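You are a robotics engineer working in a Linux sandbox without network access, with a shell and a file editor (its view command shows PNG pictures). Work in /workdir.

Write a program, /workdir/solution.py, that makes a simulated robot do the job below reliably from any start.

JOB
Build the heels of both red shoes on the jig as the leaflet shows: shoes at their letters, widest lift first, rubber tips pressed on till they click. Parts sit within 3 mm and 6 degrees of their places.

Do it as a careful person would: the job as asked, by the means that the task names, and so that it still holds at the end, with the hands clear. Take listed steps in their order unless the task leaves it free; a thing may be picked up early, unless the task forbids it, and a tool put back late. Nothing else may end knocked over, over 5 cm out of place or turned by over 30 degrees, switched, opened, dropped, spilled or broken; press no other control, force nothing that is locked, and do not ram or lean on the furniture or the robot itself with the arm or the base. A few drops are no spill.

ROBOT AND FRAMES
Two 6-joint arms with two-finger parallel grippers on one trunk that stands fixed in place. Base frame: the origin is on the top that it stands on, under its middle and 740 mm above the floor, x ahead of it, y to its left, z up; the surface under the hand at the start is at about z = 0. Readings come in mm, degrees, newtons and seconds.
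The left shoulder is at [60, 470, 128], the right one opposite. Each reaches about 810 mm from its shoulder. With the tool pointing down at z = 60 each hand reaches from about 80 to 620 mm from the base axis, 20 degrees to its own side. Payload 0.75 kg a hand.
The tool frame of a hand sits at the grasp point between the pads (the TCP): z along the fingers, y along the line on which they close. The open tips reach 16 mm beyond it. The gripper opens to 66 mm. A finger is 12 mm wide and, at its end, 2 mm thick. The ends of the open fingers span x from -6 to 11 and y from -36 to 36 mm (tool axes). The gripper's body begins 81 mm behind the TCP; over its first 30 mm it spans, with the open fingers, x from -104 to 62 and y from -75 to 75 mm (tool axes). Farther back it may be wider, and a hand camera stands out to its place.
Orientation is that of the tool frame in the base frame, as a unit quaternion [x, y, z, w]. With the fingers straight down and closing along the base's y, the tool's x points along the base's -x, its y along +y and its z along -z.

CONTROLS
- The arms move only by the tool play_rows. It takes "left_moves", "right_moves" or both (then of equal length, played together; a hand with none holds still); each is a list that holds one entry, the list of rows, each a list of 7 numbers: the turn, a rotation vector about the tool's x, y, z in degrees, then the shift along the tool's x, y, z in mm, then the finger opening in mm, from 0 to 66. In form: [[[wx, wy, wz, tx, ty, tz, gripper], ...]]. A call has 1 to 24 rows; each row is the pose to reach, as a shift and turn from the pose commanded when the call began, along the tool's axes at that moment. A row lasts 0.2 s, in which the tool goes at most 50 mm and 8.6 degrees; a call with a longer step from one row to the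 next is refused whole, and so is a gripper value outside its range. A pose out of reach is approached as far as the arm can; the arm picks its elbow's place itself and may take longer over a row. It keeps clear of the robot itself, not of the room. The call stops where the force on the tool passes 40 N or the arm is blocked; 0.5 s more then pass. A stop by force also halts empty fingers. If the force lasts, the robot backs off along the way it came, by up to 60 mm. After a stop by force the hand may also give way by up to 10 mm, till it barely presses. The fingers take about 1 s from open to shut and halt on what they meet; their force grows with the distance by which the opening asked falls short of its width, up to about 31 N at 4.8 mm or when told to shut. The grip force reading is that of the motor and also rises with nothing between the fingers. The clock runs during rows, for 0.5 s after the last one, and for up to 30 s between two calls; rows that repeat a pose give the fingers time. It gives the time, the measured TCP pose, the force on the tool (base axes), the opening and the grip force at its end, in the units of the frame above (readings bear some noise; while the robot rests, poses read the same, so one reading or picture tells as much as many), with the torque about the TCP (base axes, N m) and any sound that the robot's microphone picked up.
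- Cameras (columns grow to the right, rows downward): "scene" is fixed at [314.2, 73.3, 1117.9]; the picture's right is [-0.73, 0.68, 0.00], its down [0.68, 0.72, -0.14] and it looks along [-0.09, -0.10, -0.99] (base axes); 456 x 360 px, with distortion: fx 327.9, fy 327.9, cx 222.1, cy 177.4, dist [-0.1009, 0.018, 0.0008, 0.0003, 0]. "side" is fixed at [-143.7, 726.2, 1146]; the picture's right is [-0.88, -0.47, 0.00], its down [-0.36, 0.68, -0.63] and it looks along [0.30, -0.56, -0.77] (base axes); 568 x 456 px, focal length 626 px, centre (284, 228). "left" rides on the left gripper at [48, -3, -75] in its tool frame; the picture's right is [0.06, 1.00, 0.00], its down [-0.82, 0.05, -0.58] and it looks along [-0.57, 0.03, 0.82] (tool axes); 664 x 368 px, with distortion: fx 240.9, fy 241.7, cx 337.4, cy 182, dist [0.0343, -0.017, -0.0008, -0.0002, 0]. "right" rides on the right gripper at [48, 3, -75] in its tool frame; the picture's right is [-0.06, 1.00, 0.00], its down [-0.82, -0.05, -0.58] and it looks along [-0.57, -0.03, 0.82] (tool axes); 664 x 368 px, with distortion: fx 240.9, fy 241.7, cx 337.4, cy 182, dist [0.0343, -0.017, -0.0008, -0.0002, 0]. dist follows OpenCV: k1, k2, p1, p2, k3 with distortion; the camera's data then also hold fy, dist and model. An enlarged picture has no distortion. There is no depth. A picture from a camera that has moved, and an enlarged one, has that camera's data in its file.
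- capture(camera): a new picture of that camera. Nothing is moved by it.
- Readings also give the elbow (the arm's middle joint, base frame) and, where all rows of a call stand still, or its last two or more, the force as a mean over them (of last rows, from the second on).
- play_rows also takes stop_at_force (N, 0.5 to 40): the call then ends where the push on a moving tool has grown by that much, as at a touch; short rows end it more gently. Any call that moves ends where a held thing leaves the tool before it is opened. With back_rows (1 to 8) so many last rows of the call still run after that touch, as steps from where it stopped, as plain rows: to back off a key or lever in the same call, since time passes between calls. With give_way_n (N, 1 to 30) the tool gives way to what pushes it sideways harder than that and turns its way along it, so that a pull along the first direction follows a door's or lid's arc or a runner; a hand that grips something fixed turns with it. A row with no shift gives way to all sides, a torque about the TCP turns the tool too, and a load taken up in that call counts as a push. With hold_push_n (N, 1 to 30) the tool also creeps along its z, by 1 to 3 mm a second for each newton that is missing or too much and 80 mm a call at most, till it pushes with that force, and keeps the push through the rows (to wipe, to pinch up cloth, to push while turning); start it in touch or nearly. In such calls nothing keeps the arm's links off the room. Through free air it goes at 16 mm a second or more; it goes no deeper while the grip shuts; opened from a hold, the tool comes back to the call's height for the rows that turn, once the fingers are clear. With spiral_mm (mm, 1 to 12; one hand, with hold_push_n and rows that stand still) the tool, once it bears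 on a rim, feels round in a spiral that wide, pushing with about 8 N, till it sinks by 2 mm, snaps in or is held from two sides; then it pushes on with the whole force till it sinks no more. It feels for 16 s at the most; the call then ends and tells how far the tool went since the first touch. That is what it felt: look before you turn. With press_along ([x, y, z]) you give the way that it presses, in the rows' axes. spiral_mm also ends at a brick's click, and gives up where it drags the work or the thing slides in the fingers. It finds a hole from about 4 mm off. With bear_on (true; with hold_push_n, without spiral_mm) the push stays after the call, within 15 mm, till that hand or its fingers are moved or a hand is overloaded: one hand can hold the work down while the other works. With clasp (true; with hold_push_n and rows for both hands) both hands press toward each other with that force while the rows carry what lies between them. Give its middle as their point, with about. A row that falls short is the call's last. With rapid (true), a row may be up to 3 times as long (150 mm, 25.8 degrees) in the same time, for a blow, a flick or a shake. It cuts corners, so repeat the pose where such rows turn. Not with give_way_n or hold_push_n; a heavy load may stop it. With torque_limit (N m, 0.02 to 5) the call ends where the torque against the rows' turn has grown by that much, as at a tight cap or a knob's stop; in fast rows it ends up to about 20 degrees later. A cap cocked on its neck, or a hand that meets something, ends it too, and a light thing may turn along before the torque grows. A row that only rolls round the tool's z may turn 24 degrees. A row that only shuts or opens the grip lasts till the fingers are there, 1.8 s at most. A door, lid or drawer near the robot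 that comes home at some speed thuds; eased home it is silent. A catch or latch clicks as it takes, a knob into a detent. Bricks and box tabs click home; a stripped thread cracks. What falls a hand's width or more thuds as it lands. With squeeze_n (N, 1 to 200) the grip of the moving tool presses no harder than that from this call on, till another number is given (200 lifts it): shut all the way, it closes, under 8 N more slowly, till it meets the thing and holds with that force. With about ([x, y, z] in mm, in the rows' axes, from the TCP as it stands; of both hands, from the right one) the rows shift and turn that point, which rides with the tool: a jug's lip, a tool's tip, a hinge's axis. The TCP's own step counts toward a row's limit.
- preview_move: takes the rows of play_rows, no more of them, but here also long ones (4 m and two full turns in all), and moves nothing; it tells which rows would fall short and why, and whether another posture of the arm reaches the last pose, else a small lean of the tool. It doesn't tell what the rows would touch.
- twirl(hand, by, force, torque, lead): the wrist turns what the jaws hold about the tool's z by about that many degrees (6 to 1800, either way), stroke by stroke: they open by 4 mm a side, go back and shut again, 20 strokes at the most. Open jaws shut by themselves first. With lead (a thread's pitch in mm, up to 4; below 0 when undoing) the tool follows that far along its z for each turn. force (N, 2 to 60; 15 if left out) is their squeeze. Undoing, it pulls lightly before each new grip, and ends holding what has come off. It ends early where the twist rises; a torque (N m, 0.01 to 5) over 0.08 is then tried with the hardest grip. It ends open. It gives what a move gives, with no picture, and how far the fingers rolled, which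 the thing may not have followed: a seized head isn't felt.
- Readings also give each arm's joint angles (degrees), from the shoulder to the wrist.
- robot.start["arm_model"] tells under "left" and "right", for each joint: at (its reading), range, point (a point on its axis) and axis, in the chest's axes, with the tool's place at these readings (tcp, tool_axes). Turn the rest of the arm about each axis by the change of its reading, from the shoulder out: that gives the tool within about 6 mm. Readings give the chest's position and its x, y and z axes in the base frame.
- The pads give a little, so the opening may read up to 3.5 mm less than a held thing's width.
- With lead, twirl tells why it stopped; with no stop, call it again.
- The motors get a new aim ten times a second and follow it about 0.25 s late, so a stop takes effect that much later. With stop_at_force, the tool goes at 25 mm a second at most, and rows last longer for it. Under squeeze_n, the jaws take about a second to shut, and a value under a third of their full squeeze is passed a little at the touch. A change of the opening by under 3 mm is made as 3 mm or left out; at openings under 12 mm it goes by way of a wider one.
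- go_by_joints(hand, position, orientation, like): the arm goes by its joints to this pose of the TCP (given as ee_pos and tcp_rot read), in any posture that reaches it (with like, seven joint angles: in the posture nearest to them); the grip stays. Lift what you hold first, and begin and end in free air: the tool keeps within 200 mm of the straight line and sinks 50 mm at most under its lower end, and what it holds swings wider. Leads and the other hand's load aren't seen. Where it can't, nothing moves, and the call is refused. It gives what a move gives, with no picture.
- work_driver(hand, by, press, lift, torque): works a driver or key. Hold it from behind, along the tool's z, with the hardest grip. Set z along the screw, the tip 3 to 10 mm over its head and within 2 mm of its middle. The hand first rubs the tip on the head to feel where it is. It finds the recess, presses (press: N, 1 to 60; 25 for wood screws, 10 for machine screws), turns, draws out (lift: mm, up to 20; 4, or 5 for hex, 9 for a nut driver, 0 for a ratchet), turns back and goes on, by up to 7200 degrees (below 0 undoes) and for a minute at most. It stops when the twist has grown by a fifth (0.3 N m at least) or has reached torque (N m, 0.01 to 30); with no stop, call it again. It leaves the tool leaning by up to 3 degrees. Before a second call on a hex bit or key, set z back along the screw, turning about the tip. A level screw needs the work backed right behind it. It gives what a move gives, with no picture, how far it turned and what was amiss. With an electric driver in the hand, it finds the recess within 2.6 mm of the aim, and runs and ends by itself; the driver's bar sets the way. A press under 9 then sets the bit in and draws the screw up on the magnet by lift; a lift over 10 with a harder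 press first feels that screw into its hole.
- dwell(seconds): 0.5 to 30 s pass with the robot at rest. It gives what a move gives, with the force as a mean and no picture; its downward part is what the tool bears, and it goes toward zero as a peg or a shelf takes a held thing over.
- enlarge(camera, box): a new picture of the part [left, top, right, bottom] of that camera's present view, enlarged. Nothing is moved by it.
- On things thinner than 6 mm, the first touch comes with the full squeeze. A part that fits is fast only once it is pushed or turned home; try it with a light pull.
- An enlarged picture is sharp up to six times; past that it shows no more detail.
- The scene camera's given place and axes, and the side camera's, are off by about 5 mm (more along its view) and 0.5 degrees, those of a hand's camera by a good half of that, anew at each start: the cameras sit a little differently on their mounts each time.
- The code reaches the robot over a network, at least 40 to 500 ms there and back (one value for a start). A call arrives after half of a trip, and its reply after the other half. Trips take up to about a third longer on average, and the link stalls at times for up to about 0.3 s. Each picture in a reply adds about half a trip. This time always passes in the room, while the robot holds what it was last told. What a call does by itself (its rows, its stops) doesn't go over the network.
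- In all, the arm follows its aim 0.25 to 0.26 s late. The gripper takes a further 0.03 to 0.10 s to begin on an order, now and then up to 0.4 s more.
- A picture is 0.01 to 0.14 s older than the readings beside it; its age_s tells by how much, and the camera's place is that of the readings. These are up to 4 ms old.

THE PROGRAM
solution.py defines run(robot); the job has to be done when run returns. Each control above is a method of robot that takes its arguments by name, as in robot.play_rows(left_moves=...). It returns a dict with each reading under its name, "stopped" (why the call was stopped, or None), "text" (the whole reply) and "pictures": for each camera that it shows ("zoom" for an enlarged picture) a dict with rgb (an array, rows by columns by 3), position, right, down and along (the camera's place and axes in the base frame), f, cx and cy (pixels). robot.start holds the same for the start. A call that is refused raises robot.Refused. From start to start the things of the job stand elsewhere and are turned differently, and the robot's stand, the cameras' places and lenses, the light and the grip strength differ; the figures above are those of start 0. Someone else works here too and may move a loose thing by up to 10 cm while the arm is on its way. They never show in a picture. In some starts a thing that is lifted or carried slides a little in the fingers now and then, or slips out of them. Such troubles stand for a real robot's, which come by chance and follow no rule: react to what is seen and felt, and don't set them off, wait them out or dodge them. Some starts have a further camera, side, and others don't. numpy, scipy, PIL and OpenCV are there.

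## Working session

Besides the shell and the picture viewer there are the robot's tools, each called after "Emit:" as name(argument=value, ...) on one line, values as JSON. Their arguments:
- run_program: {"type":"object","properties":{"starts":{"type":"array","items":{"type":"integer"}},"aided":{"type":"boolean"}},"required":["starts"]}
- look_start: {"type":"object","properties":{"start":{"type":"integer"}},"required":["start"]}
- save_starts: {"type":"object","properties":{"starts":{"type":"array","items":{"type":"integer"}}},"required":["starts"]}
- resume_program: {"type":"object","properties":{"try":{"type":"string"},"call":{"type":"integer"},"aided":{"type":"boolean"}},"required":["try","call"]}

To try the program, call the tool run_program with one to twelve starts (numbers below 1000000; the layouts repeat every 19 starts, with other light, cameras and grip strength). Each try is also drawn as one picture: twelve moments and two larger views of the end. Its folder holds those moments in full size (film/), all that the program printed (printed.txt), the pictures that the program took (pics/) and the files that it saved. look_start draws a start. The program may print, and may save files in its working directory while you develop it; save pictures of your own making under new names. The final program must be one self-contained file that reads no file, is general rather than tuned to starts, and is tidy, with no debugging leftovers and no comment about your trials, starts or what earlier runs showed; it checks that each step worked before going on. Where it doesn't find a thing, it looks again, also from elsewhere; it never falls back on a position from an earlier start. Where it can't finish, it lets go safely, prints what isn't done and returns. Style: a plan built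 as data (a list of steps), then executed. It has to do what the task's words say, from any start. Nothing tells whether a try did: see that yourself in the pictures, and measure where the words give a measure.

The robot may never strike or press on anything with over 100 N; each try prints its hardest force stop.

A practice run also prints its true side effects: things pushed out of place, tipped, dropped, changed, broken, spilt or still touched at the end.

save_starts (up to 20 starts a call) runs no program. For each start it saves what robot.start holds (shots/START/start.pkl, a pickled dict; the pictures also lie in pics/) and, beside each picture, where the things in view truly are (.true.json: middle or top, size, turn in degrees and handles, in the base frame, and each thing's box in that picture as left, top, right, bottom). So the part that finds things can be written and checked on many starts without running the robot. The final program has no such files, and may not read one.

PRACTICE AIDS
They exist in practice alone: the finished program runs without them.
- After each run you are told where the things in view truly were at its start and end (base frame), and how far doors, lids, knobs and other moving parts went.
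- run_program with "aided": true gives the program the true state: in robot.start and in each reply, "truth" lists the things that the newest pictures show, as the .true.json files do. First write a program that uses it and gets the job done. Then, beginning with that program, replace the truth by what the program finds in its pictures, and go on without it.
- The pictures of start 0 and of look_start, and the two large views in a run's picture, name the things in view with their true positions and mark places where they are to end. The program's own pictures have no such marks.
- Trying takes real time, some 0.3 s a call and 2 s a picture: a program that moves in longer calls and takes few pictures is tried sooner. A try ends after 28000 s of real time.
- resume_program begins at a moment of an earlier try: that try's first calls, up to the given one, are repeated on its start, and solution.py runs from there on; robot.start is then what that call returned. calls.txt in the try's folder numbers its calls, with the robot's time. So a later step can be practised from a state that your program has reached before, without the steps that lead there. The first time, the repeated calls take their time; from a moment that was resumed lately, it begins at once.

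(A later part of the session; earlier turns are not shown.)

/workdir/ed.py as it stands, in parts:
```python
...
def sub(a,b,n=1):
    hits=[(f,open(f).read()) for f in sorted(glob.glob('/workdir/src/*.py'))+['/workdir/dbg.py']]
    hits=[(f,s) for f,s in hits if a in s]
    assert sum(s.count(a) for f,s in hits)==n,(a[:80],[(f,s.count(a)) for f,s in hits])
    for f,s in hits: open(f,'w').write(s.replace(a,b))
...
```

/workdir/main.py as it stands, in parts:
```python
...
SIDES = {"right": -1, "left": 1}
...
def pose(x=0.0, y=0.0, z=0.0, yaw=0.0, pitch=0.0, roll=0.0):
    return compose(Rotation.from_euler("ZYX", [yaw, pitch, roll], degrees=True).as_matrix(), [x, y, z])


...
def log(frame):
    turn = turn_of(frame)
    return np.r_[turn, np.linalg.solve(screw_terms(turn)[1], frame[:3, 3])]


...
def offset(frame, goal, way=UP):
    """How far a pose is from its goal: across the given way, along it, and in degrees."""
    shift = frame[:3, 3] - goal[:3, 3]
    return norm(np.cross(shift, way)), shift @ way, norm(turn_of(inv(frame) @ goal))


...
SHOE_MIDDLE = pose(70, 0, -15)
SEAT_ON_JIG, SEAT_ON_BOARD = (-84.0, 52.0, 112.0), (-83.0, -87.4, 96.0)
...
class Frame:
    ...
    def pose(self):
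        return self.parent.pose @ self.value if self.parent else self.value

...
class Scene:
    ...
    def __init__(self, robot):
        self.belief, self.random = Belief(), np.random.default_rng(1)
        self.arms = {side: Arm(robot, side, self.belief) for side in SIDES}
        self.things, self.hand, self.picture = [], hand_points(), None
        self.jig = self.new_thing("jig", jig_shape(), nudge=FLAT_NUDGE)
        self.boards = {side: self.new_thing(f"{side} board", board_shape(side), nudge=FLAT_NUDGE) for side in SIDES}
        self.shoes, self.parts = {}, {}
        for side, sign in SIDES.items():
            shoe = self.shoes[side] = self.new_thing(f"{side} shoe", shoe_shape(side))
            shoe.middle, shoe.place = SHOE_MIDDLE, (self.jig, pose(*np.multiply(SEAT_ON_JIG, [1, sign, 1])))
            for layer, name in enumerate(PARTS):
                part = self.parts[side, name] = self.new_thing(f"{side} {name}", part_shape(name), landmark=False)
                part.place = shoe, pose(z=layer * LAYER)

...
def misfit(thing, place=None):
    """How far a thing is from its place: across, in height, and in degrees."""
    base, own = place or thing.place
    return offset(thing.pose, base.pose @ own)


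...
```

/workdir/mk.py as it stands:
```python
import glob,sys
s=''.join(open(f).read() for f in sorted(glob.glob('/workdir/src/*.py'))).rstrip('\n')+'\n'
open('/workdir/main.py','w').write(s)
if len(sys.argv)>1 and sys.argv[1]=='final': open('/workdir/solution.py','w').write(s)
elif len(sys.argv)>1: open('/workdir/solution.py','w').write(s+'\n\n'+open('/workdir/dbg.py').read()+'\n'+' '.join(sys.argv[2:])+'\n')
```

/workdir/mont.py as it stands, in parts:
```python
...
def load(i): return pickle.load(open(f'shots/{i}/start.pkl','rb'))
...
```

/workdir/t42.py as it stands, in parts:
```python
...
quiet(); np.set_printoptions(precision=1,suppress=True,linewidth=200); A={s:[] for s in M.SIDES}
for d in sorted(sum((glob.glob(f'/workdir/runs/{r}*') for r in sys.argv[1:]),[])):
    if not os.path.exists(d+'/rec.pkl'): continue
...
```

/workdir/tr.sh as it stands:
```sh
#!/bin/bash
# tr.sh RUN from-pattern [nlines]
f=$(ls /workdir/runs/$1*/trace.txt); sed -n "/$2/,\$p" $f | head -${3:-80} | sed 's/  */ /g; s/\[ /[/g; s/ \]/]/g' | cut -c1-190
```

```bash
cd /workdir; grep -c SETBACK runs/022_*/trace.txt; grep SETBACK runs/022_*/trace.txt | cut -c1-150; echo; grep -H "WIDE" runs/022_*/trace.txt | sed 's/  */ /g; s/\[ /[/g; s/ \]/]/g' | cut -c6-170
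```

```text
runs/022_start57/trace.txt:0
runs/022_start60/trace.txt:0
runs/022_start63/trace.txt:0
runs/022_start64/trace.txt:0
runs/022_start66/trace.txt:0
runs/022_start67/trace.txt:0
runs/022_start69/trace.txt:0
runs/022_start70/trace.txt:1
runs/022_start71/trace.txt:0
runs/022_start72/trace.txt:0
runs/022_start70/trace.txt:SETBACK the right rubber tip does not sit on the pins call 293

022_start57/trace.txt: + right brown lift n64 sup0.77 sur1 col0.71 WIDE5 in right shoe [0.7 -0.1 2.4] ypr[1.9 -4.1 0.] sd [1.3 1.7 0.5 0.2 0.2 0.4]
022_start57/trace.txt: + right orange lift n61 sup0.79 sur0 col0.78 WIDE5 in right shoe [-0.3 0.2 14.6] ypr[0.4 -3.4 0.8] sd [1.1 1.2 0.4 0.2 0.2 0.4]
022_start57/trace.txt: + right rubber tip n64 sup0.91 sur1 col0.46 WIDE5 in hand [-9.3 -0.4 -15.2] ypr[-0.2 -1.8 1.1] sd [0.6 0.4 0.4 0.6 0.6 0.6]
022_start57/trace.txt: + left rubber tip n64 sup0.89 sur1 col0.57 WIDE5 in hand [-11.3 -0.2 -16.7] ypr[-0.3 -1.4 -0.6] sd [0.8 0.4 0.4 0.6 0.6 0.6]
022_start60/trace.txt: + left brown lift n58 sup0.86 sur0 col0.69 WIDE5 in hand [-10.7 0.1 -14.9] ypr[0.3 -3.7 0.6] sd [0.5 0.7 0.4 0.6 0.6 0.6]
022_start60/trace.txt: + right cream lift n56 sup0.96 sur0 col0.63 WIDE5 in hand [-10.7 0.2 -16.5] ypr[-0.2 -1.4 0.1] sd [0.5 0.6 0.4 0.6 0.6 0.6]
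022_start60/trace.txt: + right orange lift n63 sup0.87 sur8 col0.69 WIDE5 in hand [-12.5 0.3 -14.6] ypr[-0. 1. 4.4] sd [0.5 0.5 0.3 0.6 0.6 0.6]
022_start60/trace.txt: + left orange lift n54 sup0.94 sur0 col0.68 WIDE5 in hand [-12.2 0.1 -16.7] ypr[0.4 0.1 0.6] sd [0.6 0.7 0.4 0.6 0.6 0.6]
022_start60/trace.txt: + left orange lift n65 sup0.78 sur0 col0.73 WIDE5 in left shoe [-0. -0.3 15.4] ypr[0.4 -0.7 2.3] sd [1.1 1.1 0.4 0.2 0.2 0.4]
022_start60/trace.txt: + left rubber tip n65 sup0.82 sur1 col0.45 WIDE5 in hand [-9.5 0.3 -15.7] ypr[0.4 -1.4 1.6] sd [0.7 0.4 0.4 0.6 0.6 0.6]
022_start63/trace.txt: + right shoe n115 sup0.96 sur0 col0.44 WIDE5 in jig [-82.2 -54.5 111.1] ypr[-0.3 0. -0.5] sd [0.2 0.2 0.1 0.6 0.4 0.9]
022_start63/trace.txt: + left brown lift n65 sup0.94 sur1 col0.52 WIDE5 in left shoe [-0.2 -0.4 1.] ypr[1.6 0.3 4.9] sd [1.1 1.2 0.4 0.2 0.2 0.4]
022_start63/trace.txt: + right shoe n106 sup0.93 sur0 col0.33 WIDE5 in jig [-82.8 -54.7 110.2] ypr[-0.3 -0.3 -0.4] sd [0.2 0.2 0.1 0.5 0.4 0.8]
022_start63/trace.txt: + right shoe n94 sup0.95 sur0 col0.34 WIDE5 in jig [-82.7 -54.5 109.9] ypr[-0.3 -0.3 -0.3] sd [0.3 0.2 0.1 0.5 0.4 0.7]
022_start63/trace.txt: + left rubber tip n66 sup0.92 sur0 col0.54 WIDE5 in hand [-9.9 -0. -15.5] ypr[0.6 -0.3 0.8] sd [0.6 0.4 0.4 0.6 0.6 0.6]
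022_start64/trace.txt: + right shoe n115 sup0.97 sur0 col0.38 WIDE5 in jig [-81.5 -53.6 109.4] ypr[-0.2 -0.1 -0.1] sd [0.2 0.2 0.1 0.6 0.3 0.8]
022_start64/trace.txt: + left grey lift n56 sup0.93 sur0 col0.43 WIDE5 in left shoe [-0.4 -0.4 21.4] ypr[0.2 -1. 0.4] sd [1.1 1.1 0.4 0.2 0.2 0.4]
022_start64/trace.txt: + left rubber tip n64 sup0.75 sur1 col0.43 WIDE5 in hand [-9.5 0.2 -14.2] ypr[0.6 -0.9 0.7] sd [0.9 0.4 0.5 0.6 0.6 0.6]
022_start66/trace.txt: + left brown lift n64 sup0.95 sur0 col0.42 WIDE5 in left shoe [0. -0.4 1.5] ypr[1.8 -0.6 1.3] sd [1.1 1.3 0.4 0.2 0.2 0.4]
022_start66/trace.txt: + right orange lift n61 sup0.82 sur0 col0.77 WIDE5 in right shoe [0.1 -0. 14.6] ypr[-0.6 -3.1 -1.1] sd [1.4 1.5 0.5 0.2 0.2 0.4]
022_start66/trace.txt: + left orange lift n61 sup0.92 sur0 col0.69 WIDE5 in left shoe [-0.3 0.4 15.1] ypr[1.5 -1.7 1.3] sd [1.2 1.2 0.4 0.2 0.2 0.3]
022_start66/trace.txt: + left rubber tip n61 sup0.92 sur1 col0.34 WIDE5 in hand [-10.2 0.2 -17.] ypr[0. -1.5 1.2] sd [0.9 0.5 0.5 0.6 0.6 0.6]
022_start67/trace.txt: + right brown lift n67 sup0.81 sur1 col0.78 WIDE5 in right shoe [0.4 0.1 4.2] ypr[0.1 -2. -0.2] sd [1. 1.5 0.4 0.2 0.2 0.4]
022_start67/trace.txt: + left cream lift n55 sup0.87 sur0 col0.53 WIDE5 in hand [-11.8 0. -14.1] ypr[0.2 -1.5 -0.4] sd [0.6 0.6 0.4 0.6 0.6 0.6]
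022_start67/trace.txt: + right orange lift n65 sup0.94 sur16 col0.69 WIDE5 in hand [-11.2 -0.1 -13.4] ypr[-0.2 0.1 6.7] sd [0.4 0.4 0.3 0.6 0.6 0.6]
022_start67/trace.txt: + left grey lift n55 sup0.89 sur4 col0.41 WIDE5 in hand [-11.9 -0.1 -13.9] ypr[0.2 1.5 -3.5] sd [0.6 0.6 0.4 0.6 0.6 0.6]
022_start67/trace.txt: + left rubber tip n62 sup0.95 sur2 col0.62 WIDE5 in hand [-7.8 0.1 -22.6] ypr[-0.2 -4.5 -0.6] sd [0.9 0.5 0.5 0.6 0.6 0.6]
022_start69/trace.txt: + left shoe n107 sup0.94 sur0 col0.47 WIDE5 in jig [-83.9 53. 111.5] ypr[-0.7 -0.4 -0.5] sd [0.2 0.2 0.1 0.3 0.2 0.5]
022_start69/trace.txt: + left brown lift n61 sup0.89 sur3 col0.53 WIDE5 in left shoe [1.7 -0.6 2.8] ypr[-1.1 -4.8 -5.9] sd [1.1 1.6 0.3 0.3 0.2 0.6]
022_start69/trace.txt: + right shoe n93 sup0.97 sur0 col0.39 WIDE5 in jig [-82.9 -54.1 111.] ypr[0. -0.1 -0.4] sd [0.3 0.2 0.1 0.5 0.3 0.7]
022_start70/trace.txt: + left cream lift n62 sup0.85 sur3 col0.67 WIDE5 in left shoe [-0. 0.7 7.6] ypr[1.8 -8. 2.8] sd [1.3 1.3 0.4 0.2 0.2 0.3]
022_start70/trace.txt: + right orange lift n50 sup0.92 sur0 col0.78 WIDE5 in right shoe [0.1 -0.7 14.] ypr[-0.5 -2.5 1.3] sd [1.3 1.5 0.4 0.3 0.2 0.5]
022_start70/trace.txt: + right rubber tip n78 sup0.86 sur6 col0.56 WIDE5 in right shoe [3.5 -1.3 31.9] ypr[1.2 -0.7 12.3] sd [0.6 0.5 0.3 0.2 0.2 0.3]
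022_start71/trace.txt: + right shoe n123 sup0.95 sur0 col0.41 WIDE5 in jig [-82.5 -54.6 111.3] ypr[-0.2 -0. -0.4] sd [0.2 0.2 0.1 0.6 0.4 0.8]
022_start71/trace.txt: + left orange lift n53 sup0.87 sur0 col0.73 WIDE5 in left shoe [0.4 0.4 14.7] ypr[-0.4 -1.4 -1.9] sd [1.1 1.4 0.3 0.3 0.2 0.5]
022_start72/trace.txt: + left rubber tip n66 sup0.92 sur1 col0.55 WIDE5 in hand [-10.2 0.2 -15.] ypr[0.3 -0.4 -0.2] sd [0.6 0.4 0.4 0.6 0.6 0.6]
```

View /workdir/runs/022_start70/film.png

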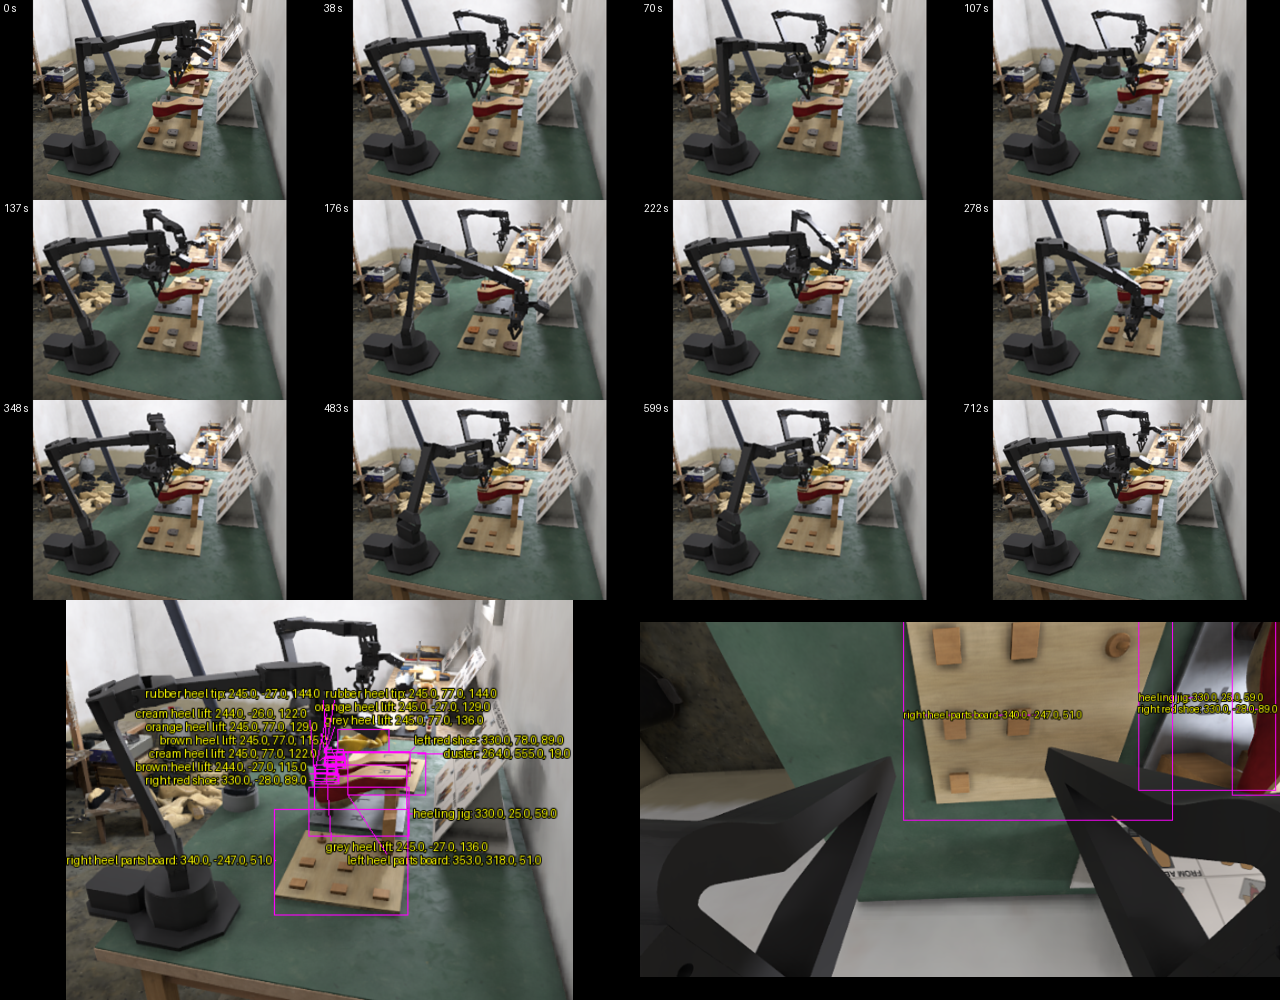

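```bash
cd /workdir && grep -H "not in the fingers\|not where it\|was not found" runs/01[789]*/trace.txt runs/02*/trace.txt | cut -c6-110; cat off.py | head -40; for s in 2 5; do python - <<E
import json,glob
for f in glob.glob('shots/$s/pics/*scene*.true.json')+glob.glob('shots/$s/*scene*.true.json'):
    d=json.load(open(f)); d=d if isinstance(d,list) else d.get('things',d)
    print($s,[(t['name'],t.get('centre'),t.get('yaw'),t.get('tilt')) for t in d if 'shoe' in t['name']])
E
done
```

```text
017_start1/trace.txt:SETBACK the right brown lift is not where it was call 126
017_start1/trace.txt:SETBACK the right brown lift is not where it was call 127
017_start1/trace.txt:SETBACK the right brown lift is not where it was call 128
017_start1/trace.txt:SETBACK the right brown lift is not where it was call 129
017_start1/trace.txt:SETBACK the right brown lift is not where it was call 130
017_start4/trace.txt:SETBACK the left brown lift is not where it was call 174
017_start4/trace.txt:SETBACK the left brown lift is not where it was call 195
017_start4/trace.txt:SETBACK the left brown lift is not where it was call 198
017_start4/trace.txt:SETBACK the left brown lift is not where it was call 199
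017_start4/trace.txt:SETBACK the left brown lift is not where it was call 200
017_start7/trace.txt:SETBACK the right shoe is not where it was call 157
017_start7/trace.txt:SETBACK the right shoe is not where it was call 160
017_start7/trace.txt:SETBACK the right shoe is not where it was call 163
017_start7/trace.txt:SETBACK the right shoe is not where it was call 166
017_start7/trace.txt:SETBACK the right shoe is not where it was call 169
017_start8/trace.txt:SETBACK the left brown lift is not where it was call 151
017_start8/trace.txt:SETBACK the left brown lift is not where it was call 152
017_start8/trace.txt:SETBACK the left brown lift is not where it was call 153
017_start8/trace.txt:SETBACK the left brown lift is not where it was call 154
017_start8/trace.txt:SETBACK the left brown lift is not where it was call 155
018_start11/trace.txt:SETBACK the right orange lift is not where it was call 225
018_start11/trace.txt:SETBACK the right orange lift is not where it was call 226
018_start11/trace.txt:SETBACK the right orange lift is not in the fingers call 227
018_start14/trace.txt:SETBACK the right shoe is not where it was call 304
018_start14/trace.txt:SETBACK the right shoe is not where it was call 307
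018_start14/trace.txt:SETBACK the right shoe is not where it was call 310
019_start11/trace.txt:SETBACK the right rubber tip was not found call 384
019_start11/trace.txt:SETBACK the right rubber tip was not found call 409
019_start11/trace.txt:SETBACK the right rubber tip was not found call 434
019_start5/trace.txt:SETBACK the right rubber tip was not found call 392
"offline access to recorded looks:  O=Off('012'); j=O.at(n) (before look n) / O.at(n,True) (after); O.picture(n)"
import glob,pickle,sys,os,io,types,numpy as np,cv2
src=''.join(open(f).read() for f in sorted(glob.glob('/workdir/src/*.py')))+'\n\n'+open('/workdir/dbg.py').read()
M=types.ModuleType('prog'); sys.modules['prog']=M; exec(compile(src,'/workdir/tmp/prog.py','exec'),M.__dict__); open('/workdir/tmp/prog.py','w').write(src)
M._D.update(out=sys.stdout,dir='/workdir/tmp/off'); os.makedirs('/workdir/tmp/off',exist_ok=True)
def quiet(on=True): M._D['out']=open(os.devnull,'w') if on else sys.stdout
class Off:
    Refused=RuntimeError
    def __init__(s,run):
        s.dir=glob.glob(f'/workdir/runs/{run}*')[0]; R=pickle.load(open(s.dir+'/rec.pkl','rb')); s.R=R; s.start=R['start']; s.snaps=R.get('snaps') or {}
        s.caps=[(k,kw,r) for k,kw,r in R['log'] if k=='capture']; s.job=M.Job(s)
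    def capture(s,camera):
        M._D['log'].append(s.caps[s.n]); M._D['log'][:]=M._D['log'][-1:]; return s.caps[s.n][2]
    def at(s,n,after=False):
        M._flush(); s.n=n; M._D['n']=n-1; side,w,a,b=s.snaps[n]; M._restore(s.job,b if after else a); s.arm=s.job.arms[side]; s.T={t.name:t for t in s.job.things}; s.wanted=[s.T[x] for x in w]; return s.job
    def picture(s,n):
        s.at(n,True); s.job.picture=M.Picture(s.caps[n][2]['pictures'][s.arm.side],s.arm.camera,s.arm.fingers,s.arm.width); s.job.picture.n=n
        M._D['img']=cv2.resize(s.rgb(n),None,fx=2,fy=2,interpolation=cv2.INTER_CUBIC); M._D['n']=n; return s.job.picture
    def rgb(s,n): k,kw,r=s.caps[n]; return r['pictures'][kw['camera']]['rgb']
    def truth(s,n): return s.caps[n][2].get('truth')
2 [('left red shoe', [314.0, 243.0, 67.0], -1.0, 6), ('right red shoe', [303.0, -77.0, 33.0], -147.0, 68)]
5 [('left red shoe', [339.0, 266.0, 73.0], -1.0, 0), ('right red shoe', [305.0, -87.0, 36.0], 10.0, 35)]
```

```bash
cd /workdir && cat > t43.py <<'E'
"believed shoe-on-jig misfit over each run"
import sys,glob,pickle,numpy as np
from main import *
np.set_printoptions(precision=1,suppress=True,linewidth=200)
for d in sorted(sum((glob.glob(f'runs/{r}*') for r in sys.argv[1:]),[])):
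    S=pickle.load(open(d+'/rec.pkl','rb'))['snaps']; out=d[5:]
    for side,sg in SIDES.items():
        L=[]
        for n in sorted(S):
            s=S[n][3]; v,p,f=s['blocks'][s['names'].index(side+' shoe')]
            if p=='jig': L.append(offset(v,pose(*np.multiply(SEAT_ON_JIG,[1,sg,1]))))
        L=np.abs(L); out+=f'  {side} first {L[0]} max {L.max(0)} late {L[-3]} last {L[-1]}'
    print(out)
E
python t43.py 021 022
```

```text
021_start20  right first [0.4 0.5 0.5] max [3.2 1.7 0.9] late [1.3 1.1 0.5] last [1.1 0.8 0.5]  left first [0.9 0.6 0.7] max [1.4 0.9 1. ] late [1.  0.7 0.7] last [0.9 0.6 0.4]
021_start21  right first [0.5 0.4 0.9] max [1.1 0.6 0.9] late [0.8 0.4 0.5] last [0.9 0.6 0.5]  left first [1.  0.3 0.3] max [1.1 1.6 0.8] late [0.8 1.6 0.7] last [0.7 1.1 0.5]
021_start23  right first [0.6 0.3 0.7] max [1.  0.3 0.7] late [0.8 0.1 0.3] last [0.7 0.2 0.4]  left first [0.6 1.1 0.4] max [0.9 1.1 0.5] late [0.6 0.5 0.5] last [0.9 0.2 0.4]
021_start24  right first [0.4 0.2 0.6] max [3.7 2.1 0.8] late [0.9 0.6 0.5] last [0.9 0.6 0.4]  left first [0.7 0.4 0.3] max [1.4 2.1 1.2] late [0.7 1.9 0.6] last [0.7 1.2 0.6]
021_start27  right first [0.5 0.7 0.4] max [0.5 0.7 0.4] late [0.3 0.1 0.4] last [0.3 0.1 0.3]  left first [0.9 0.1 0.4] max [0.9 1.  0.6] late [0.3 1.  0.6] last [0.3 0.7 0.6]
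021_start30  right first [0.4 0.9 0.9] max [0.9 0.9 0.9] late [0.8 0.4 0.3] last [0.8 0.4 0.3]  left first [0.7 0.3 0.9] max [0.8 1.4 0.9] late [0.6 1.4 0.6] last [0.6 1.  0.5]
021_start35  right first [1.  0.2 0.5] max [1.2 0.9 0.5] late [1.1 0.2 0.5] last [1.1 0.3 0.4]  left first [0.8 0.3 0.4] max [0.9 0.8 0.5] late [0.7 0.6 0.4] last [0.7 0.7 0.4]
021_start37  right first [0.7 0.1 0.5] max [3.1 1.2 0.7] late [1.4 0.1 0.6] last [1.2 0.  0.4]  left first [1.  0.  0.7] max [1.2 0.8 0.7] late [1.1 0.8 0.5] last [0.9 0.2 0.3]
022_start57  right first [0.6 0.  1.1] max [0.6 0.3 1.2] late [0.4 0.2 0.1] last [0.5 0.1 0.1]  left first [0.7 0.3 0.5] max [0.8 0.6 0.5] late [0.6 0.6 0.3] last [0.8 0.3 0.2]
022_start60  right first [0.4 0.1 0.3] max [1.3 0.7 0.9] late [1.2 0.5 0.8] last [1.2 0.5 0.6]  left first [0.8 0.2 0.3] max [0.8 0.4 0.4] late [0.8 0.4 0.4] last [0.8 0.3 0.3]
022_start63  right first [0.7 0.2 0.3] max [3.1 2.5 0.6] late [1.4 0.6 0.5] last [1.2 0.4 0.4]  left first [1.  0.2 0.3] max [1.  1.  0.6] late [0.2 0.9 0.6] last [0.3 0.5 0.4]
022_start64  right first [0.3 0.1 0.4] max [2.9 2.7 0.8] late [0.9 0.4 0.7] last [1.  0.5 0.6]  left first [0.8 0.1 0.6] max [1.  0.6 0.6] late [0.9 0.6 0.4] last [0.7 0.3 0.3]
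022_start66  right first [0.5 0.1 0.9] max [0.9 0.5 0.9] late [0.8 0.1 0.4] last [0.9 0.2 0.3]  left first [0.7 0.2 0.4] max [0.7 0.7 0.4] late [0.7 0.7 0.4] last [0.7 0.4 0.3]
022_start67  right first [0.6 0.2 0.6] max [0.6 0.3 0.6] late [0.4 0.2 0.3] last [0.5 0.  0.3]  left first [0.9 0.3 0.6] max [0.9 0.9 0.6] late [0.5 0.9 0.5] last [0.6 0.7 0.3]
022_start69  right first [0.3 0.1 0.6] max [1.7 0.5 0.7] late [1.  0.3 0.6] last [1.1 0.4 0.5]  left first [0.8 0.  0.5] max [1.  0.6 1. ] late [0.8 0.4 0.5] last [0.5 0.4 0.4]
022_start70  right first [0.5 0.4 0.4] max [0.8 0.5 0.5] late [0.3 0.  0.2] last [0.3 0.  0.2]  left first [0.8 1.3 0.3] max [0.9 1.3 0.7] late [0.6 1.1 0.7] last [0.5 0.8 0.6]
022_start71  right first [0.7 0.2 0.4] max [3.  1.  0.5] late [1.  0.3 0.3] last [1.  0.4 0.3]  left first [0.6 0.2 0.6] max [0.7 1.  0.6] late [0.7 1.  0.6] last [0.6 0.8 0.4]
022_start72  right first [0.5 0.  0.4] max [0.7 0.5 0.5] late [0.5 0.1 0.4] last [0.5 0.1 0.3]  left first [0.9 0.4 0.5] max [0.9 0.9 0.7] late [0.3 0.9 0.7] last [0.4 0.4 0.4]
```

```bash
cd /workdir && ./tr.sh 022_start67 'STEP put the rubber tip on the left' 40 | cut -c1-165; ./tr.sh 022_start67 'STEP put the grey lift on the left' 45 | grep "grey lift\|PIC\|advance" | cut -c1-150
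```

```text
STEP put the rubber tip on the left shoe call 298
 play left 19 t540 [451.8 337.2 80.4] ypr[-1.7 0.7 -0.7] trail [-1.1 -4.2 3.1] F [0.3 -0.4 1.3] w 65.3 
PIC 112 left call 300 tool [452.1 337.1 80.2] ypr[-1.8 0.7 -0.7] cpu 87
 + left rubber tip n75 sup1.00 sur2 col0.78 in room [439.3 339.6 14.7] ypr[-1.4 -0.6 0.1] sd [0.7 0.5 0.4 2. 1.7 1.3]
 play left 10 t544 [449.4 339.3 47.9] ypr[-1.6 0.1 -0.1] trail [-0.6 -4. 2.7] F [0.6 -0.7 1.6] w 65.3 
PIC 113 left call 302 tool [449.6 339.3 47.8] ypr[-1.6 0.1 0.1] cpu 88
 + left rubber tip n75 sup0.96 sur1 col0.76 in room [439.1 339.5 14.7] ypr[-1.4 -0.8 0.2] sd [0.5 0.4 0.4 1.9 1.6 1.3]
 play left 7 t546 [449.3 341. 31.5] ypr[-1.7 0.3 0.4] trail [0.1 -2.1 2.9] F [1.2 -0.3 1.5] w 65.3 
 == advance 0.2 miss [0.5 1.8 0.2]
PIC 114 left call 304 tool [449.6 340.7 31.3] ypr[-1.7 0.3 0.5] cpu 88
 + left rubber tip n78 sup0.92 sur1 col0.75 in room [439. 339.4 14.6] ypr[-1.3 -0.9 0.] sd [0.4 0.4 0.4 1.9 1.6 1.3]
 play left 1 t548 [448.4 341.1 30.4] ypr[-1.7 0.6 0.5] trail [-0.7 -2. 1.8] F [0.9 0. 4.3] w 38.0 
 play left 8 t550 [448.1 342.1 61.9] ypr[-1.8 1.1 0.8] trail [-5.3 -1.5 -9.7] F [0.8 0.7 -3.3] w 38.0 
PIC 115 left call 307 tool [448.4 342. 61.9] ypr[-1.8 1. 0.9] cpu 89
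 + left rubber tip n59 sup0.98 sur15 col0.69 in hand [-8.1 0.1 -18.] ypr[-0.2 -4.3 -0.6] sd [0.8 0.4 0.5 0.6 0.6 0.6]
 play left 29 t557 [260.2 28.8 185.1] ypr[1. 2.8 1.2] trail [-2.6 -0.6 5.2] F [-0.4 -1.4 1.3] w 38.0 
PIC 116 left call 310 tool [260.5 28.7 185.] ypr[0.9 2.7 1.3] cpu 89
 - left rubber tip n61 sup0.82 sur60 col0.62
 + left rubber tip n62 sup0.95 sur2 col0.62 WIDE5 in hand [-7.8 0.1 -22.6] ypr[-0.2 -4.5 -0.6] sd [0.9 0.5 0.5 0.6 0.6 0.6]
 + left shoe n81 sup0.98 sur2 col0.28 in jig [-83.5 52.1 111.8] ypr[0.1 -0.2 -0.] sd [0.1 0. 0. 0.1 0.1 0.1]
 play left 10 t560 [258.8 26.5 172.1] ypr[0.5 4.3 1.] trail [-2.7 -1.1 5.5] F [-1.6 1.7 1.3] w 39.3 
PIC 117 left call 312 tool [259. 26.6 172.2] ypr[0.5 4.3 1.] cpu 89
 + left rubber tip n63 sup0.89 sur5 col0.63 in hand [-8.1 0.2 -22.] ypr[-0.3 -4. -0.7] sd [0.7 0.4 0.4 0.6 0.6 0.6]
 + left shoe n86 sup0.99 sur2 col0.30 in jig [-83.5 52.1 111.8] ypr[0.1 -0.2 -0.] sd [0.1 0. 0. 0.1 0.1 0.1]
 play left 5 t563 [259.6 27.1 161.9] ypr[0.3 4.2 1.1] trail [-2.1 -0.8 4.1] F [0.3 -3.4 4.5] w 39.3 
 == advance -1.3 miss [0.5 0.2 -1.3]
PIC 118 left call 314 tool [259.7 27. 162.] ypr[0.2 4.1 1.] cpu 90
 + left rubber tip n63 sup0.87 sur3 col0.59 in hand [-8.4 0.2 -21.5] ypr[-0.3 -3.4 -0.6] sd [0.6 0.4 0.4 0.6 0.6 0.6]
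 play left 1 t564 [260.3 27. 161.4] ypr[0.3 3.9 1.1] trail [-1.5 -0.9 3.7] F [0.2 -2. 2.5] w 66.0 
 play left 7 t566 [260.8 27.5 187.5] ypr[0. 4. 1.3] trail [-3. 1.3 1.1] F [-3.7 6.7 -2.3] w 66.0 
PIC 119 left call 317 tool [261.1 26.9 187.5] ypr[0. 4. 1.3] cpu 90
 + left shoe n97 sup0.99 sur2 col0.31 in jig [-83.4 52.1 111.8] ypr[0.1 -0.2 -0.] sd [0.1 0. 0. 0.1 0.1 0.1]
 + left rubber tip n75 sup0.99 sur2 col0.61 in left shoe [-0.8 -0.1 30.3] ypr[1.1 -0.2 -0.4] sd [0.8 0.5 0.3 0.2 0.2 0.3]
STEP press the left tip home call 317
 play left 1 t569 [261.4 26.7 187.7] ypr[0. 3.9 1.1] trail [-2.5 0.4 1.2] F [-3. 4.9 -1.1] w 0.0 
 play left 10 t571 [253.7 27.4 172.2] ypr[0.2 0. 0.5] trail [-2.1 -0.6 4.1] F [-1.3 1.9 0.1] w 0.0 
PIC 120 left call 320 tool [254.3 27.4 172.2] ypr[0.1 0. 0.6] cpu 91
 play left 5 t573 [254.3 26.9 166.8] ypr[-0. -0.2 0.3] trail [-1. -0.8 5.] F [1.1 -5.1 7.3] w 0.0 
 == advance 0.9 miss [1.1 -0.2 0.9]
 play left 8 t576 [254.5 26.9 165.5] ypr[-0. -0.1 0.] trail [0.7 -4.4 30.6] F [-1. -0.7 23.] w 0.0 heard=snap
STEP put the grey lift on the left shoe call 238
PIC 89 left call 240 tool [365.5 340.7 78.] ypr[-0.8 0.6 -0.5] cpu 75
 + left grey lift n57 sup0.89 sur3 col0.75 in room [354.1 341.7 14.3] ypr[-1.2 -2.1 0.7] sd [0.8 0.8 0.5 2. 1.6 1.3]
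PIC 90 left call 242 tool [364.4 339.9 45.3] ypr[-1.3 -0.1 0.1] cpu 76
 + left grey lift n64 sup1.00 sur6 col0.73 in room [354.2 341.7 15.3] ypr[-1.4 -1.2 0.7] sd [0.5 0.5 0.4 2. 1.5 1.3]
PIC 91 left call 244 tool [364.2 342.5 45.4] ypr[-1.6 0. 0.2] cpu 76
 + left grey lift n64 sup1.00 sur4 col0.71 in room [354.1 341.6 15.5] ypr[-1.4 -0.8 0.6] sd [0.4 0.4 0.4 2. 1.5 1.2]
 == advance -0.6 miss [0.5 1.1 -0.6]
PIC 92 left call 247 tool [364.7 342.4 28.9] ypr[-1.6 0.1 0.2] cpu 76
 + left grey lift n64 sup0.95 sur1 col0.69 in room [354. 341.5 15.6] ypr[-1.4 -0.6 0.6] sd [0.4 0.4 0.4 2. 1.5 1.2]
PIC 93 left call 250 tool [364.7 343.1 63.] ypr[-1.7 0.6 0.4] cpu 77
 + left grey lift n53 sup0.94 sur2 col0.64 in hand [-10.8 -0. -13.] ypr[0.3 -0.2 -0.4] sd [0.6 0.5 0.4 0.6 0.6 0.6]
PIC 94 left call 253 tool [262.8 29.2 181.2] ypr[0.5 -1.4 0.9] cpu 77
 + left grey lift n53 sup0.89 sur0 col0.46 in hand [-10.8 0. -12.9] ypr[0.4 -0.1 -0.2] sd [0.5 0.4 0.4 0.6 0.6 0.6]
PIC 95 left call 255 tool [259.3 27.2 162.8] ypr[-0.5 -0.1 0.4] cpu 78
 + left grey lift n55 sup0.89 sur4 col0.41 WIDE5 in hand [-11.9 -0.1 -13.9] ypr[0.2 1.5 -3.5] sd [0.6 0.6 0.4 0.6 0.6 0.6]
PIC 96 left call 257 tool [260.9 26.4 163.6] ypr[-0.1 -1.6 3.6] cpu 78
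 + left grey lift n55 sup0.87 sur0 col0.45 in hand [-11.9 -0.1 -13.9] ypr[0.4 1.6 -3.4] sd [0.4 0.4 0.4 0.6 0.6 0.6]
 == advance 0.8 miss [0. -0.7 0.8]
PIC 97 left call 259 tool [261.2 25.8 153.] ypr[-0.5 -1.6 4.] cpu 79
 + left grey lift n54 sup0.87 sur0 col0.45 in hand [-11.9 -0.1 -14.] ypr[0.4 1.4 -3.4] sd [0.4 0.4 0.3 0.6 0.6 0.6]
PIC 98 left call 262 tool [262.1 25.6 186.1] ypr[-0.6 -1.7 4.3] cpu 80
 + left grey lift n64 sup0.95 sur1 col0.43 in left shoe [0.1 0.1 21.3] ypr[0.1 -0.1 0.1] sd [0.4 0.3 0.3 0.2 0.2 0.2]
PIC 99 right call 265 tool [281.2 -390.6 83.2] ypr[2.7 0.1 0.4] cpu 80
```

```bash
cd /workdir && cat > t44.py <<'E'
"jumps of held things between pictures"
import sys,glob,pickle,numpy as np
from main import *
np.set_printoptions(precision=1,suppress=True,linewidth=200)
for d in sorted(sum((glob.glob(f'runs/{r}*') for r in sys.argv[1:]),[])):
    S=pickle.load(open(d+'/rec.pkl','rb'))['snaps']; k={}
    for n in sorted(S):
        side,_,a,b=S[n]; load=a['arms'][side][4]
        if not load: k={}; continue
        i=a['names'].index(load); k[load]=k.get(load,0)+1
        va,vb=a['blocks'][i][0],b['blocks'][i][0]
        t=log(vb@inv(va)); m=(vb@(SHOE_MIDDLE if 'shoe' in load else np.eye(4)))[:3,3]-(va@(SHOE_MIDDLE if 'shoe' in load else np.eye(4)))[:3,3]
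        if norm(m)>2.2 or norm(t[:3])>4.5: print(d[5:],'pic',n,load,'#',k[load],'turn',t[:3],'shift',m,'z now %.1f'%vb[2,3])
E
python t44.py 018 019 021 022
```

```text
018_start10 pic 77 left orange lift # 2 turn [-5.8  0.2  0.1] shift [1.1 0.2 2.3] z now 14.4
018_start10 pic 102 right rubber tip # 1 turn [-0.5 -2.2 -0.7] shift [-2.2  0.   0.4] z now 16.9
018_start11 pic 43 left brown lift # 1 turn [ 0.  -0.1  0.1] shift [-0.7  2.3 -1.1] z now 11.3
018_start11 pic 73 right orange lift # 2 turn [-5.2  1.9 -0.2] shift [0.4 0.1 1.1] z now 17.5
018_start12 pic 117 left rubber tip # 1 turn [-0.2 -2.8 -0.4] shift [-1.5  0.7  1.8] z now 18.1
018_start12 pic 119 left rubber tip # 3 turn [0.3 2.8 0.2] shift [ 1.6 -0.3 -2.7] z now 15.9
018_start13 pic 111 left rubber tip # 1 turn [-0.3 -2.2 -0.3] shift [-1.7  2.   1.8] z now 18.5
018_start14 pic 15 right shoe # 5 turn [-1.7  8.5  0.5] shift [1.8 0.3 1.3] z now -19.2
018_start14 pic 17 right shoe # 7 turn [1.3 5.3 0.3] shift [ 1.1 -0.4 -0.4] z now -25.0
018_start14 pic 20 right shoe # 10 turn [0.1 5.9 0.2] shift [ 1.6 -0.1 -0.2] z now -30.8
018_start14 pic 97 right orange lift # 1 turn [-0.3  5.1 -0.6] shift [-0.7 -0.5 -0.6] z now 14.4
018_start14 pic 106 right orange lift # 1 turn [-0.2  6.4  0.2] shift [-0. -0. -1.] z now 13.3
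018_start14 pic 117 right orange lift # 1 turn [-3.5 16.6 -1.5] shift [-0.9 -1.1 -1.1] z now 14.6
018_start14 pic 118 right orange lift # 2 turn [ 0.8 12.7  0.1] shift [-0.2  0.  -0.1] z now 14.5
018_start14 pic 119 right orange lift # 3 turn [ 3.8 14.4 -1.7] shift [0.1 0.6 1.7] z now 16.2
018_start15 pic 116 left rubber tip # 1 turn [-1.1 -2.2 -0.9] shift [-1.8  1.1  1.7] z now 17.9
018_start15 pic 118 left rubber tip # 3 turn [0.8 2.8 0.5] shift [ 1.4 -0.3 -2.4] z now 15.7
018_start7 pic 110 left rubber tip # 3 turn [-0.1  2.8 -0.2] shift [ 1.5 -0.  -2.7] z now 16.5
018_start9 pic 71 right orange lift # 2 turn [-6.3  0.6  0.8] shift [0.1 0.1 0.1] z now 13.3
018_start9 pic 104 right rubber tip # 1 turn [-0.3 -2.7  0.6] shift [-1.8 -0.8  1.3] z now 17.8
018_start9 pic 106 right rubber tip # 3 turn [0.2 2.3 0.1] shift [ 1.6  0.3 -2.6] z now 15.2
018_start9 pic 115 left rubber tip # 1 turn [ 1.2 -2.9  0.7] shift [-3.3 -0.1 -0.2] z now 16.8
018_start9 pic 116 left rubber tip # 2 turn [-1.3 -0.8 -0.6] shift [1.9 0.2 3.8] z now 20.6
018_start9 pic 117 left rubber tip # 3 turn [-0.2  3.6  0. ] shift [ 1.8 -0.1 -2.9] z now 17.7
019_start11 pic 79 left orange lift # 2 turn [7.8 0.8 0.3] shift [ 0.1 -0.2  0.6] z now 14.3
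019_start11 pic 87 right grey lift # 1 turn [0.5 0.2 0.1] shift [ 0.8 -3.1 -0.3] z now 15.8
019_start14 pic 115 left rubber tip # 1 turn [-0.4 -2.7 -0.2] shift [-1.7  1.7  1.6] z now 18.8
019_start17 pic 22 right shoe # 1 turn [ 0.8  0.2 -0.1] shift [ 0.2 -2.3 -0.6] z now -5.6
019_start17 pic 86 left orange lift # 3 turn [ 6.5  0.2 -0.1] shift [-0.  -0.1  0.3] z now 13.7
019_start17 pic 121 left rubber tip # 1 turn [ 0.1 -2.4  0.1] shift [-1.8  1.3  1.8] z now 19.1
019_start6 pic 97 left grey lift # 1 turn [ 0.3 -0.1  0. ] shift [-0.1  2.3 -0.6] z now 13.3
019_start6 pic 119 left rubber tip # 1 turn [ 1.3 -2.6  0.8] shift [-1.9  1.5  1.2] z now 15.6
021_start20 pic 16 right shoe # 6 turn [-0.9  5.7  0.3] shift [1.3 0.2 1. ] z now -15.9
021_start20 pic 92 right grey lift # 1 turn [0.1 0.  0.5] shift [-0.  -2.4 -1. ] z now 10.2
021_start21 pic 135 left rubber tip # 1 turn [-0.8 -2.9  0. ] shift [-1.5  0.7  1.6] z now 18.2
021_start23 pic 117 left rubber tip # 1 turn [ 0.1 -2.9 -0.9] shift [-1.7  2.1  0.6] z now 18.0
021_start23 pic 119 left rubber tip # 3 turn [0.9 3.1 0.7] shift [ 1.7 -0.3 -2.8] z now 15.2
021_start24 pic 37 right brown lift # 1 turn [ 0.3 -0.1  0. ] shift [-0.1 -2.4 -0.2] z now 11.5
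021_start27 pic 34 right brown lift # 1 turn [-0.1 -0.1  0.3] shift [-0.  -2.2 -0.1] z now 13.9
021_start30 pic 34 right brown lift # 1 turn [0.1 0.2 0.8] shift [ 1.1 -2.3 -0.1] z now 11.0
021_start30 pic 122 left rubber tip # 2 turn [ 0.2 -0.3  0.3] shift [-0.4  0.1  6.1] z now 23.3
021_start30 pic 123 left rubber tip # 3 turn [-0.7  4.  -0.4] shift [ 1.6  0.1 -2.8] z now 20.4
021_start35 pic 109 right rubber tip # 1 turn [-0.9 -2.4 -0.3] shift [-2.  -0.7  1.5] z now 18.2
021_start35 pic 114 right rubber tip # 6 turn [ 0.6 -2.2  0.1] shift [ 3.6 -0.  -0.1] z now 16.8
021_start35 pic 115 right rubber tip # 7 turn [ 0.7 -3.8  0.4] shift [ 3. -0.  1.] z now 17.8
021_start37 pic 92 left grey lift # 1 turn [-0.3 -0.5  0.2] shift [-1.4 -0.6 -1.7] z now 11.9
021_start37 pic 100 right rubber tip # 1 turn [-0.6 -1.7 -1.2] shift [-2.7 -0.2 -0.3] z now 14.3
022_start57 pic 33 right brown lift # 1 turn [-0.2 -0.1  0.3] shift [ 0.  -2.7 -0.3] z now 14.8
022_start57 pic 110 right rubber tip # 1 turn [-0.2 -2.6  0.3] shift [-1.6 -1.4  1. ] z now 17.6
022_start57 pic 112 right rubber tip # 3 turn [-0.1  2.8 -0.1] shift [ 1.5  0.1 -2.4] z now 15.2
022_start57 pic 123 left rubber tip # 1 turn [ 0.2 -3.  -0.1] shift [-1.5  0.5  1.9] z now 18.9
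022_start57 pic 125 left rubber tip # 3 turn [0.8 2.9 0.6] shift [ 1.4 -0.2 -2.3] z now 16.7
022_start60 pic 120 left rubber tip # 3 turn [0.6 3.2 0.4] shift [ 1.4 -0.1 -2.4] z now 15.7
022_start63 pic 12 right shoe # 1 turn [2.9 0.  1. ] shift [ 0.1  2.4 -1.8] z now -11.7
022_start63 pic 33 right brown lift # 1 turn [ 0.1 -0.  -0.4] shift [-0.   2.4 -0.2] z now 12.7
022_start63 pic 69 right orange lift # 1 turn [-0.   0.2 -0.9] shift [ 0.7  1.9 -1. ] z now 11.8
022_start63 pic 111 right rubber tip # 1 turn [-1.5 -0.2 -1.4] shift [0.2 2.2 0.5] z now 15.6
022_start64 pic 121 left rubber tip # 1 turn [-0.2 -2.7 -0.7] shift [-1.6 -0.5  1.4] z now 16.5
022_start64 pic 123 left rubber tip # 3 turn [0.2 3.2 0.3] shift [ 1.5 -0.2 -2.5] z now 14.2
022_start67 pic 69 right orange lift # 2 turn [-6.3  0.5 -0.1] shift [0.2 0.1 0.5] z now 13.4
022_start67 pic 102 right rubber tip # 1 turn [-0.5 -2.9  0.1] shift [-2.3 -0.9  1.7] z now 16.7
022_start67 pic 115 left rubber tip # 1 turn [ 0.1 -3.1  0.5] shift [-2.3  1.9  1.3] z now 18.0
022_start67 pic 116 left rubber tip # 2 turn [ 0.  -0.3  0.1] shift [-0.4  0.   4.5] z now 22.6
022_start72 pic 118 left rubber tip # 1 turn [ 1.  -2.8  0.1] shift [-1.5  0.2  1.8] z now 17.3
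022_start72 pic 120 left rubber tip # 3 turn [-1.2  2.8 -0.9] shift [ 1.4  0.  -2.3] z now 15.1
```

```bash
cd /workdir && python - <<'E'
from ed import *
sub('''        shoe = self.shoes[side]
        return shoe.found and max(np.abs(misfit(shoe))) < 3
''','''        across, above, turn = misfit(self.shoes[side])
        return self.shoes[side].found and across < 4 and abs(above) < 3.5 and turn < 2.5
''')
E
python mk.py dev; cat ed.py; df -h /workdir | tail -1; du -sh runs
```

```text
import glob
def sub(a,b,n=1):
    hits=[(f,open(f).read()) for f in sorted(glob.glob('/workdir/src/*.py'))+['/workdir/dbg.py']]
    hits=[(f,s) for f,s in hits if a in s]
    assert sum(s.count(a) for f,s in hits)==n,(a[:80],[(f,s.count(a)) for f,s in hits])
    for f,s in hits: open(f,'w').write(s.replace(a,b))
def swap(start,end,b):
    "replace from start marker up to (not including) end marker"
    hits=[(f,open(f).read()) for f in sorted(glob.glob('/workdir/src/*.py'))]
    hits=[(f,s) for f,s in hits if start in s]; assert len(hits)==1 and hits[0][1].count(start)==1,start
    f,s=hits[0]; i=s.index(start); j=s.index(end,i+len(start)) if end else len(s); open(f,'w').write(s[:i]+b+s[j:])
/dev/vda        252G  9.5G   72G  12% /
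7.2G	runs
```

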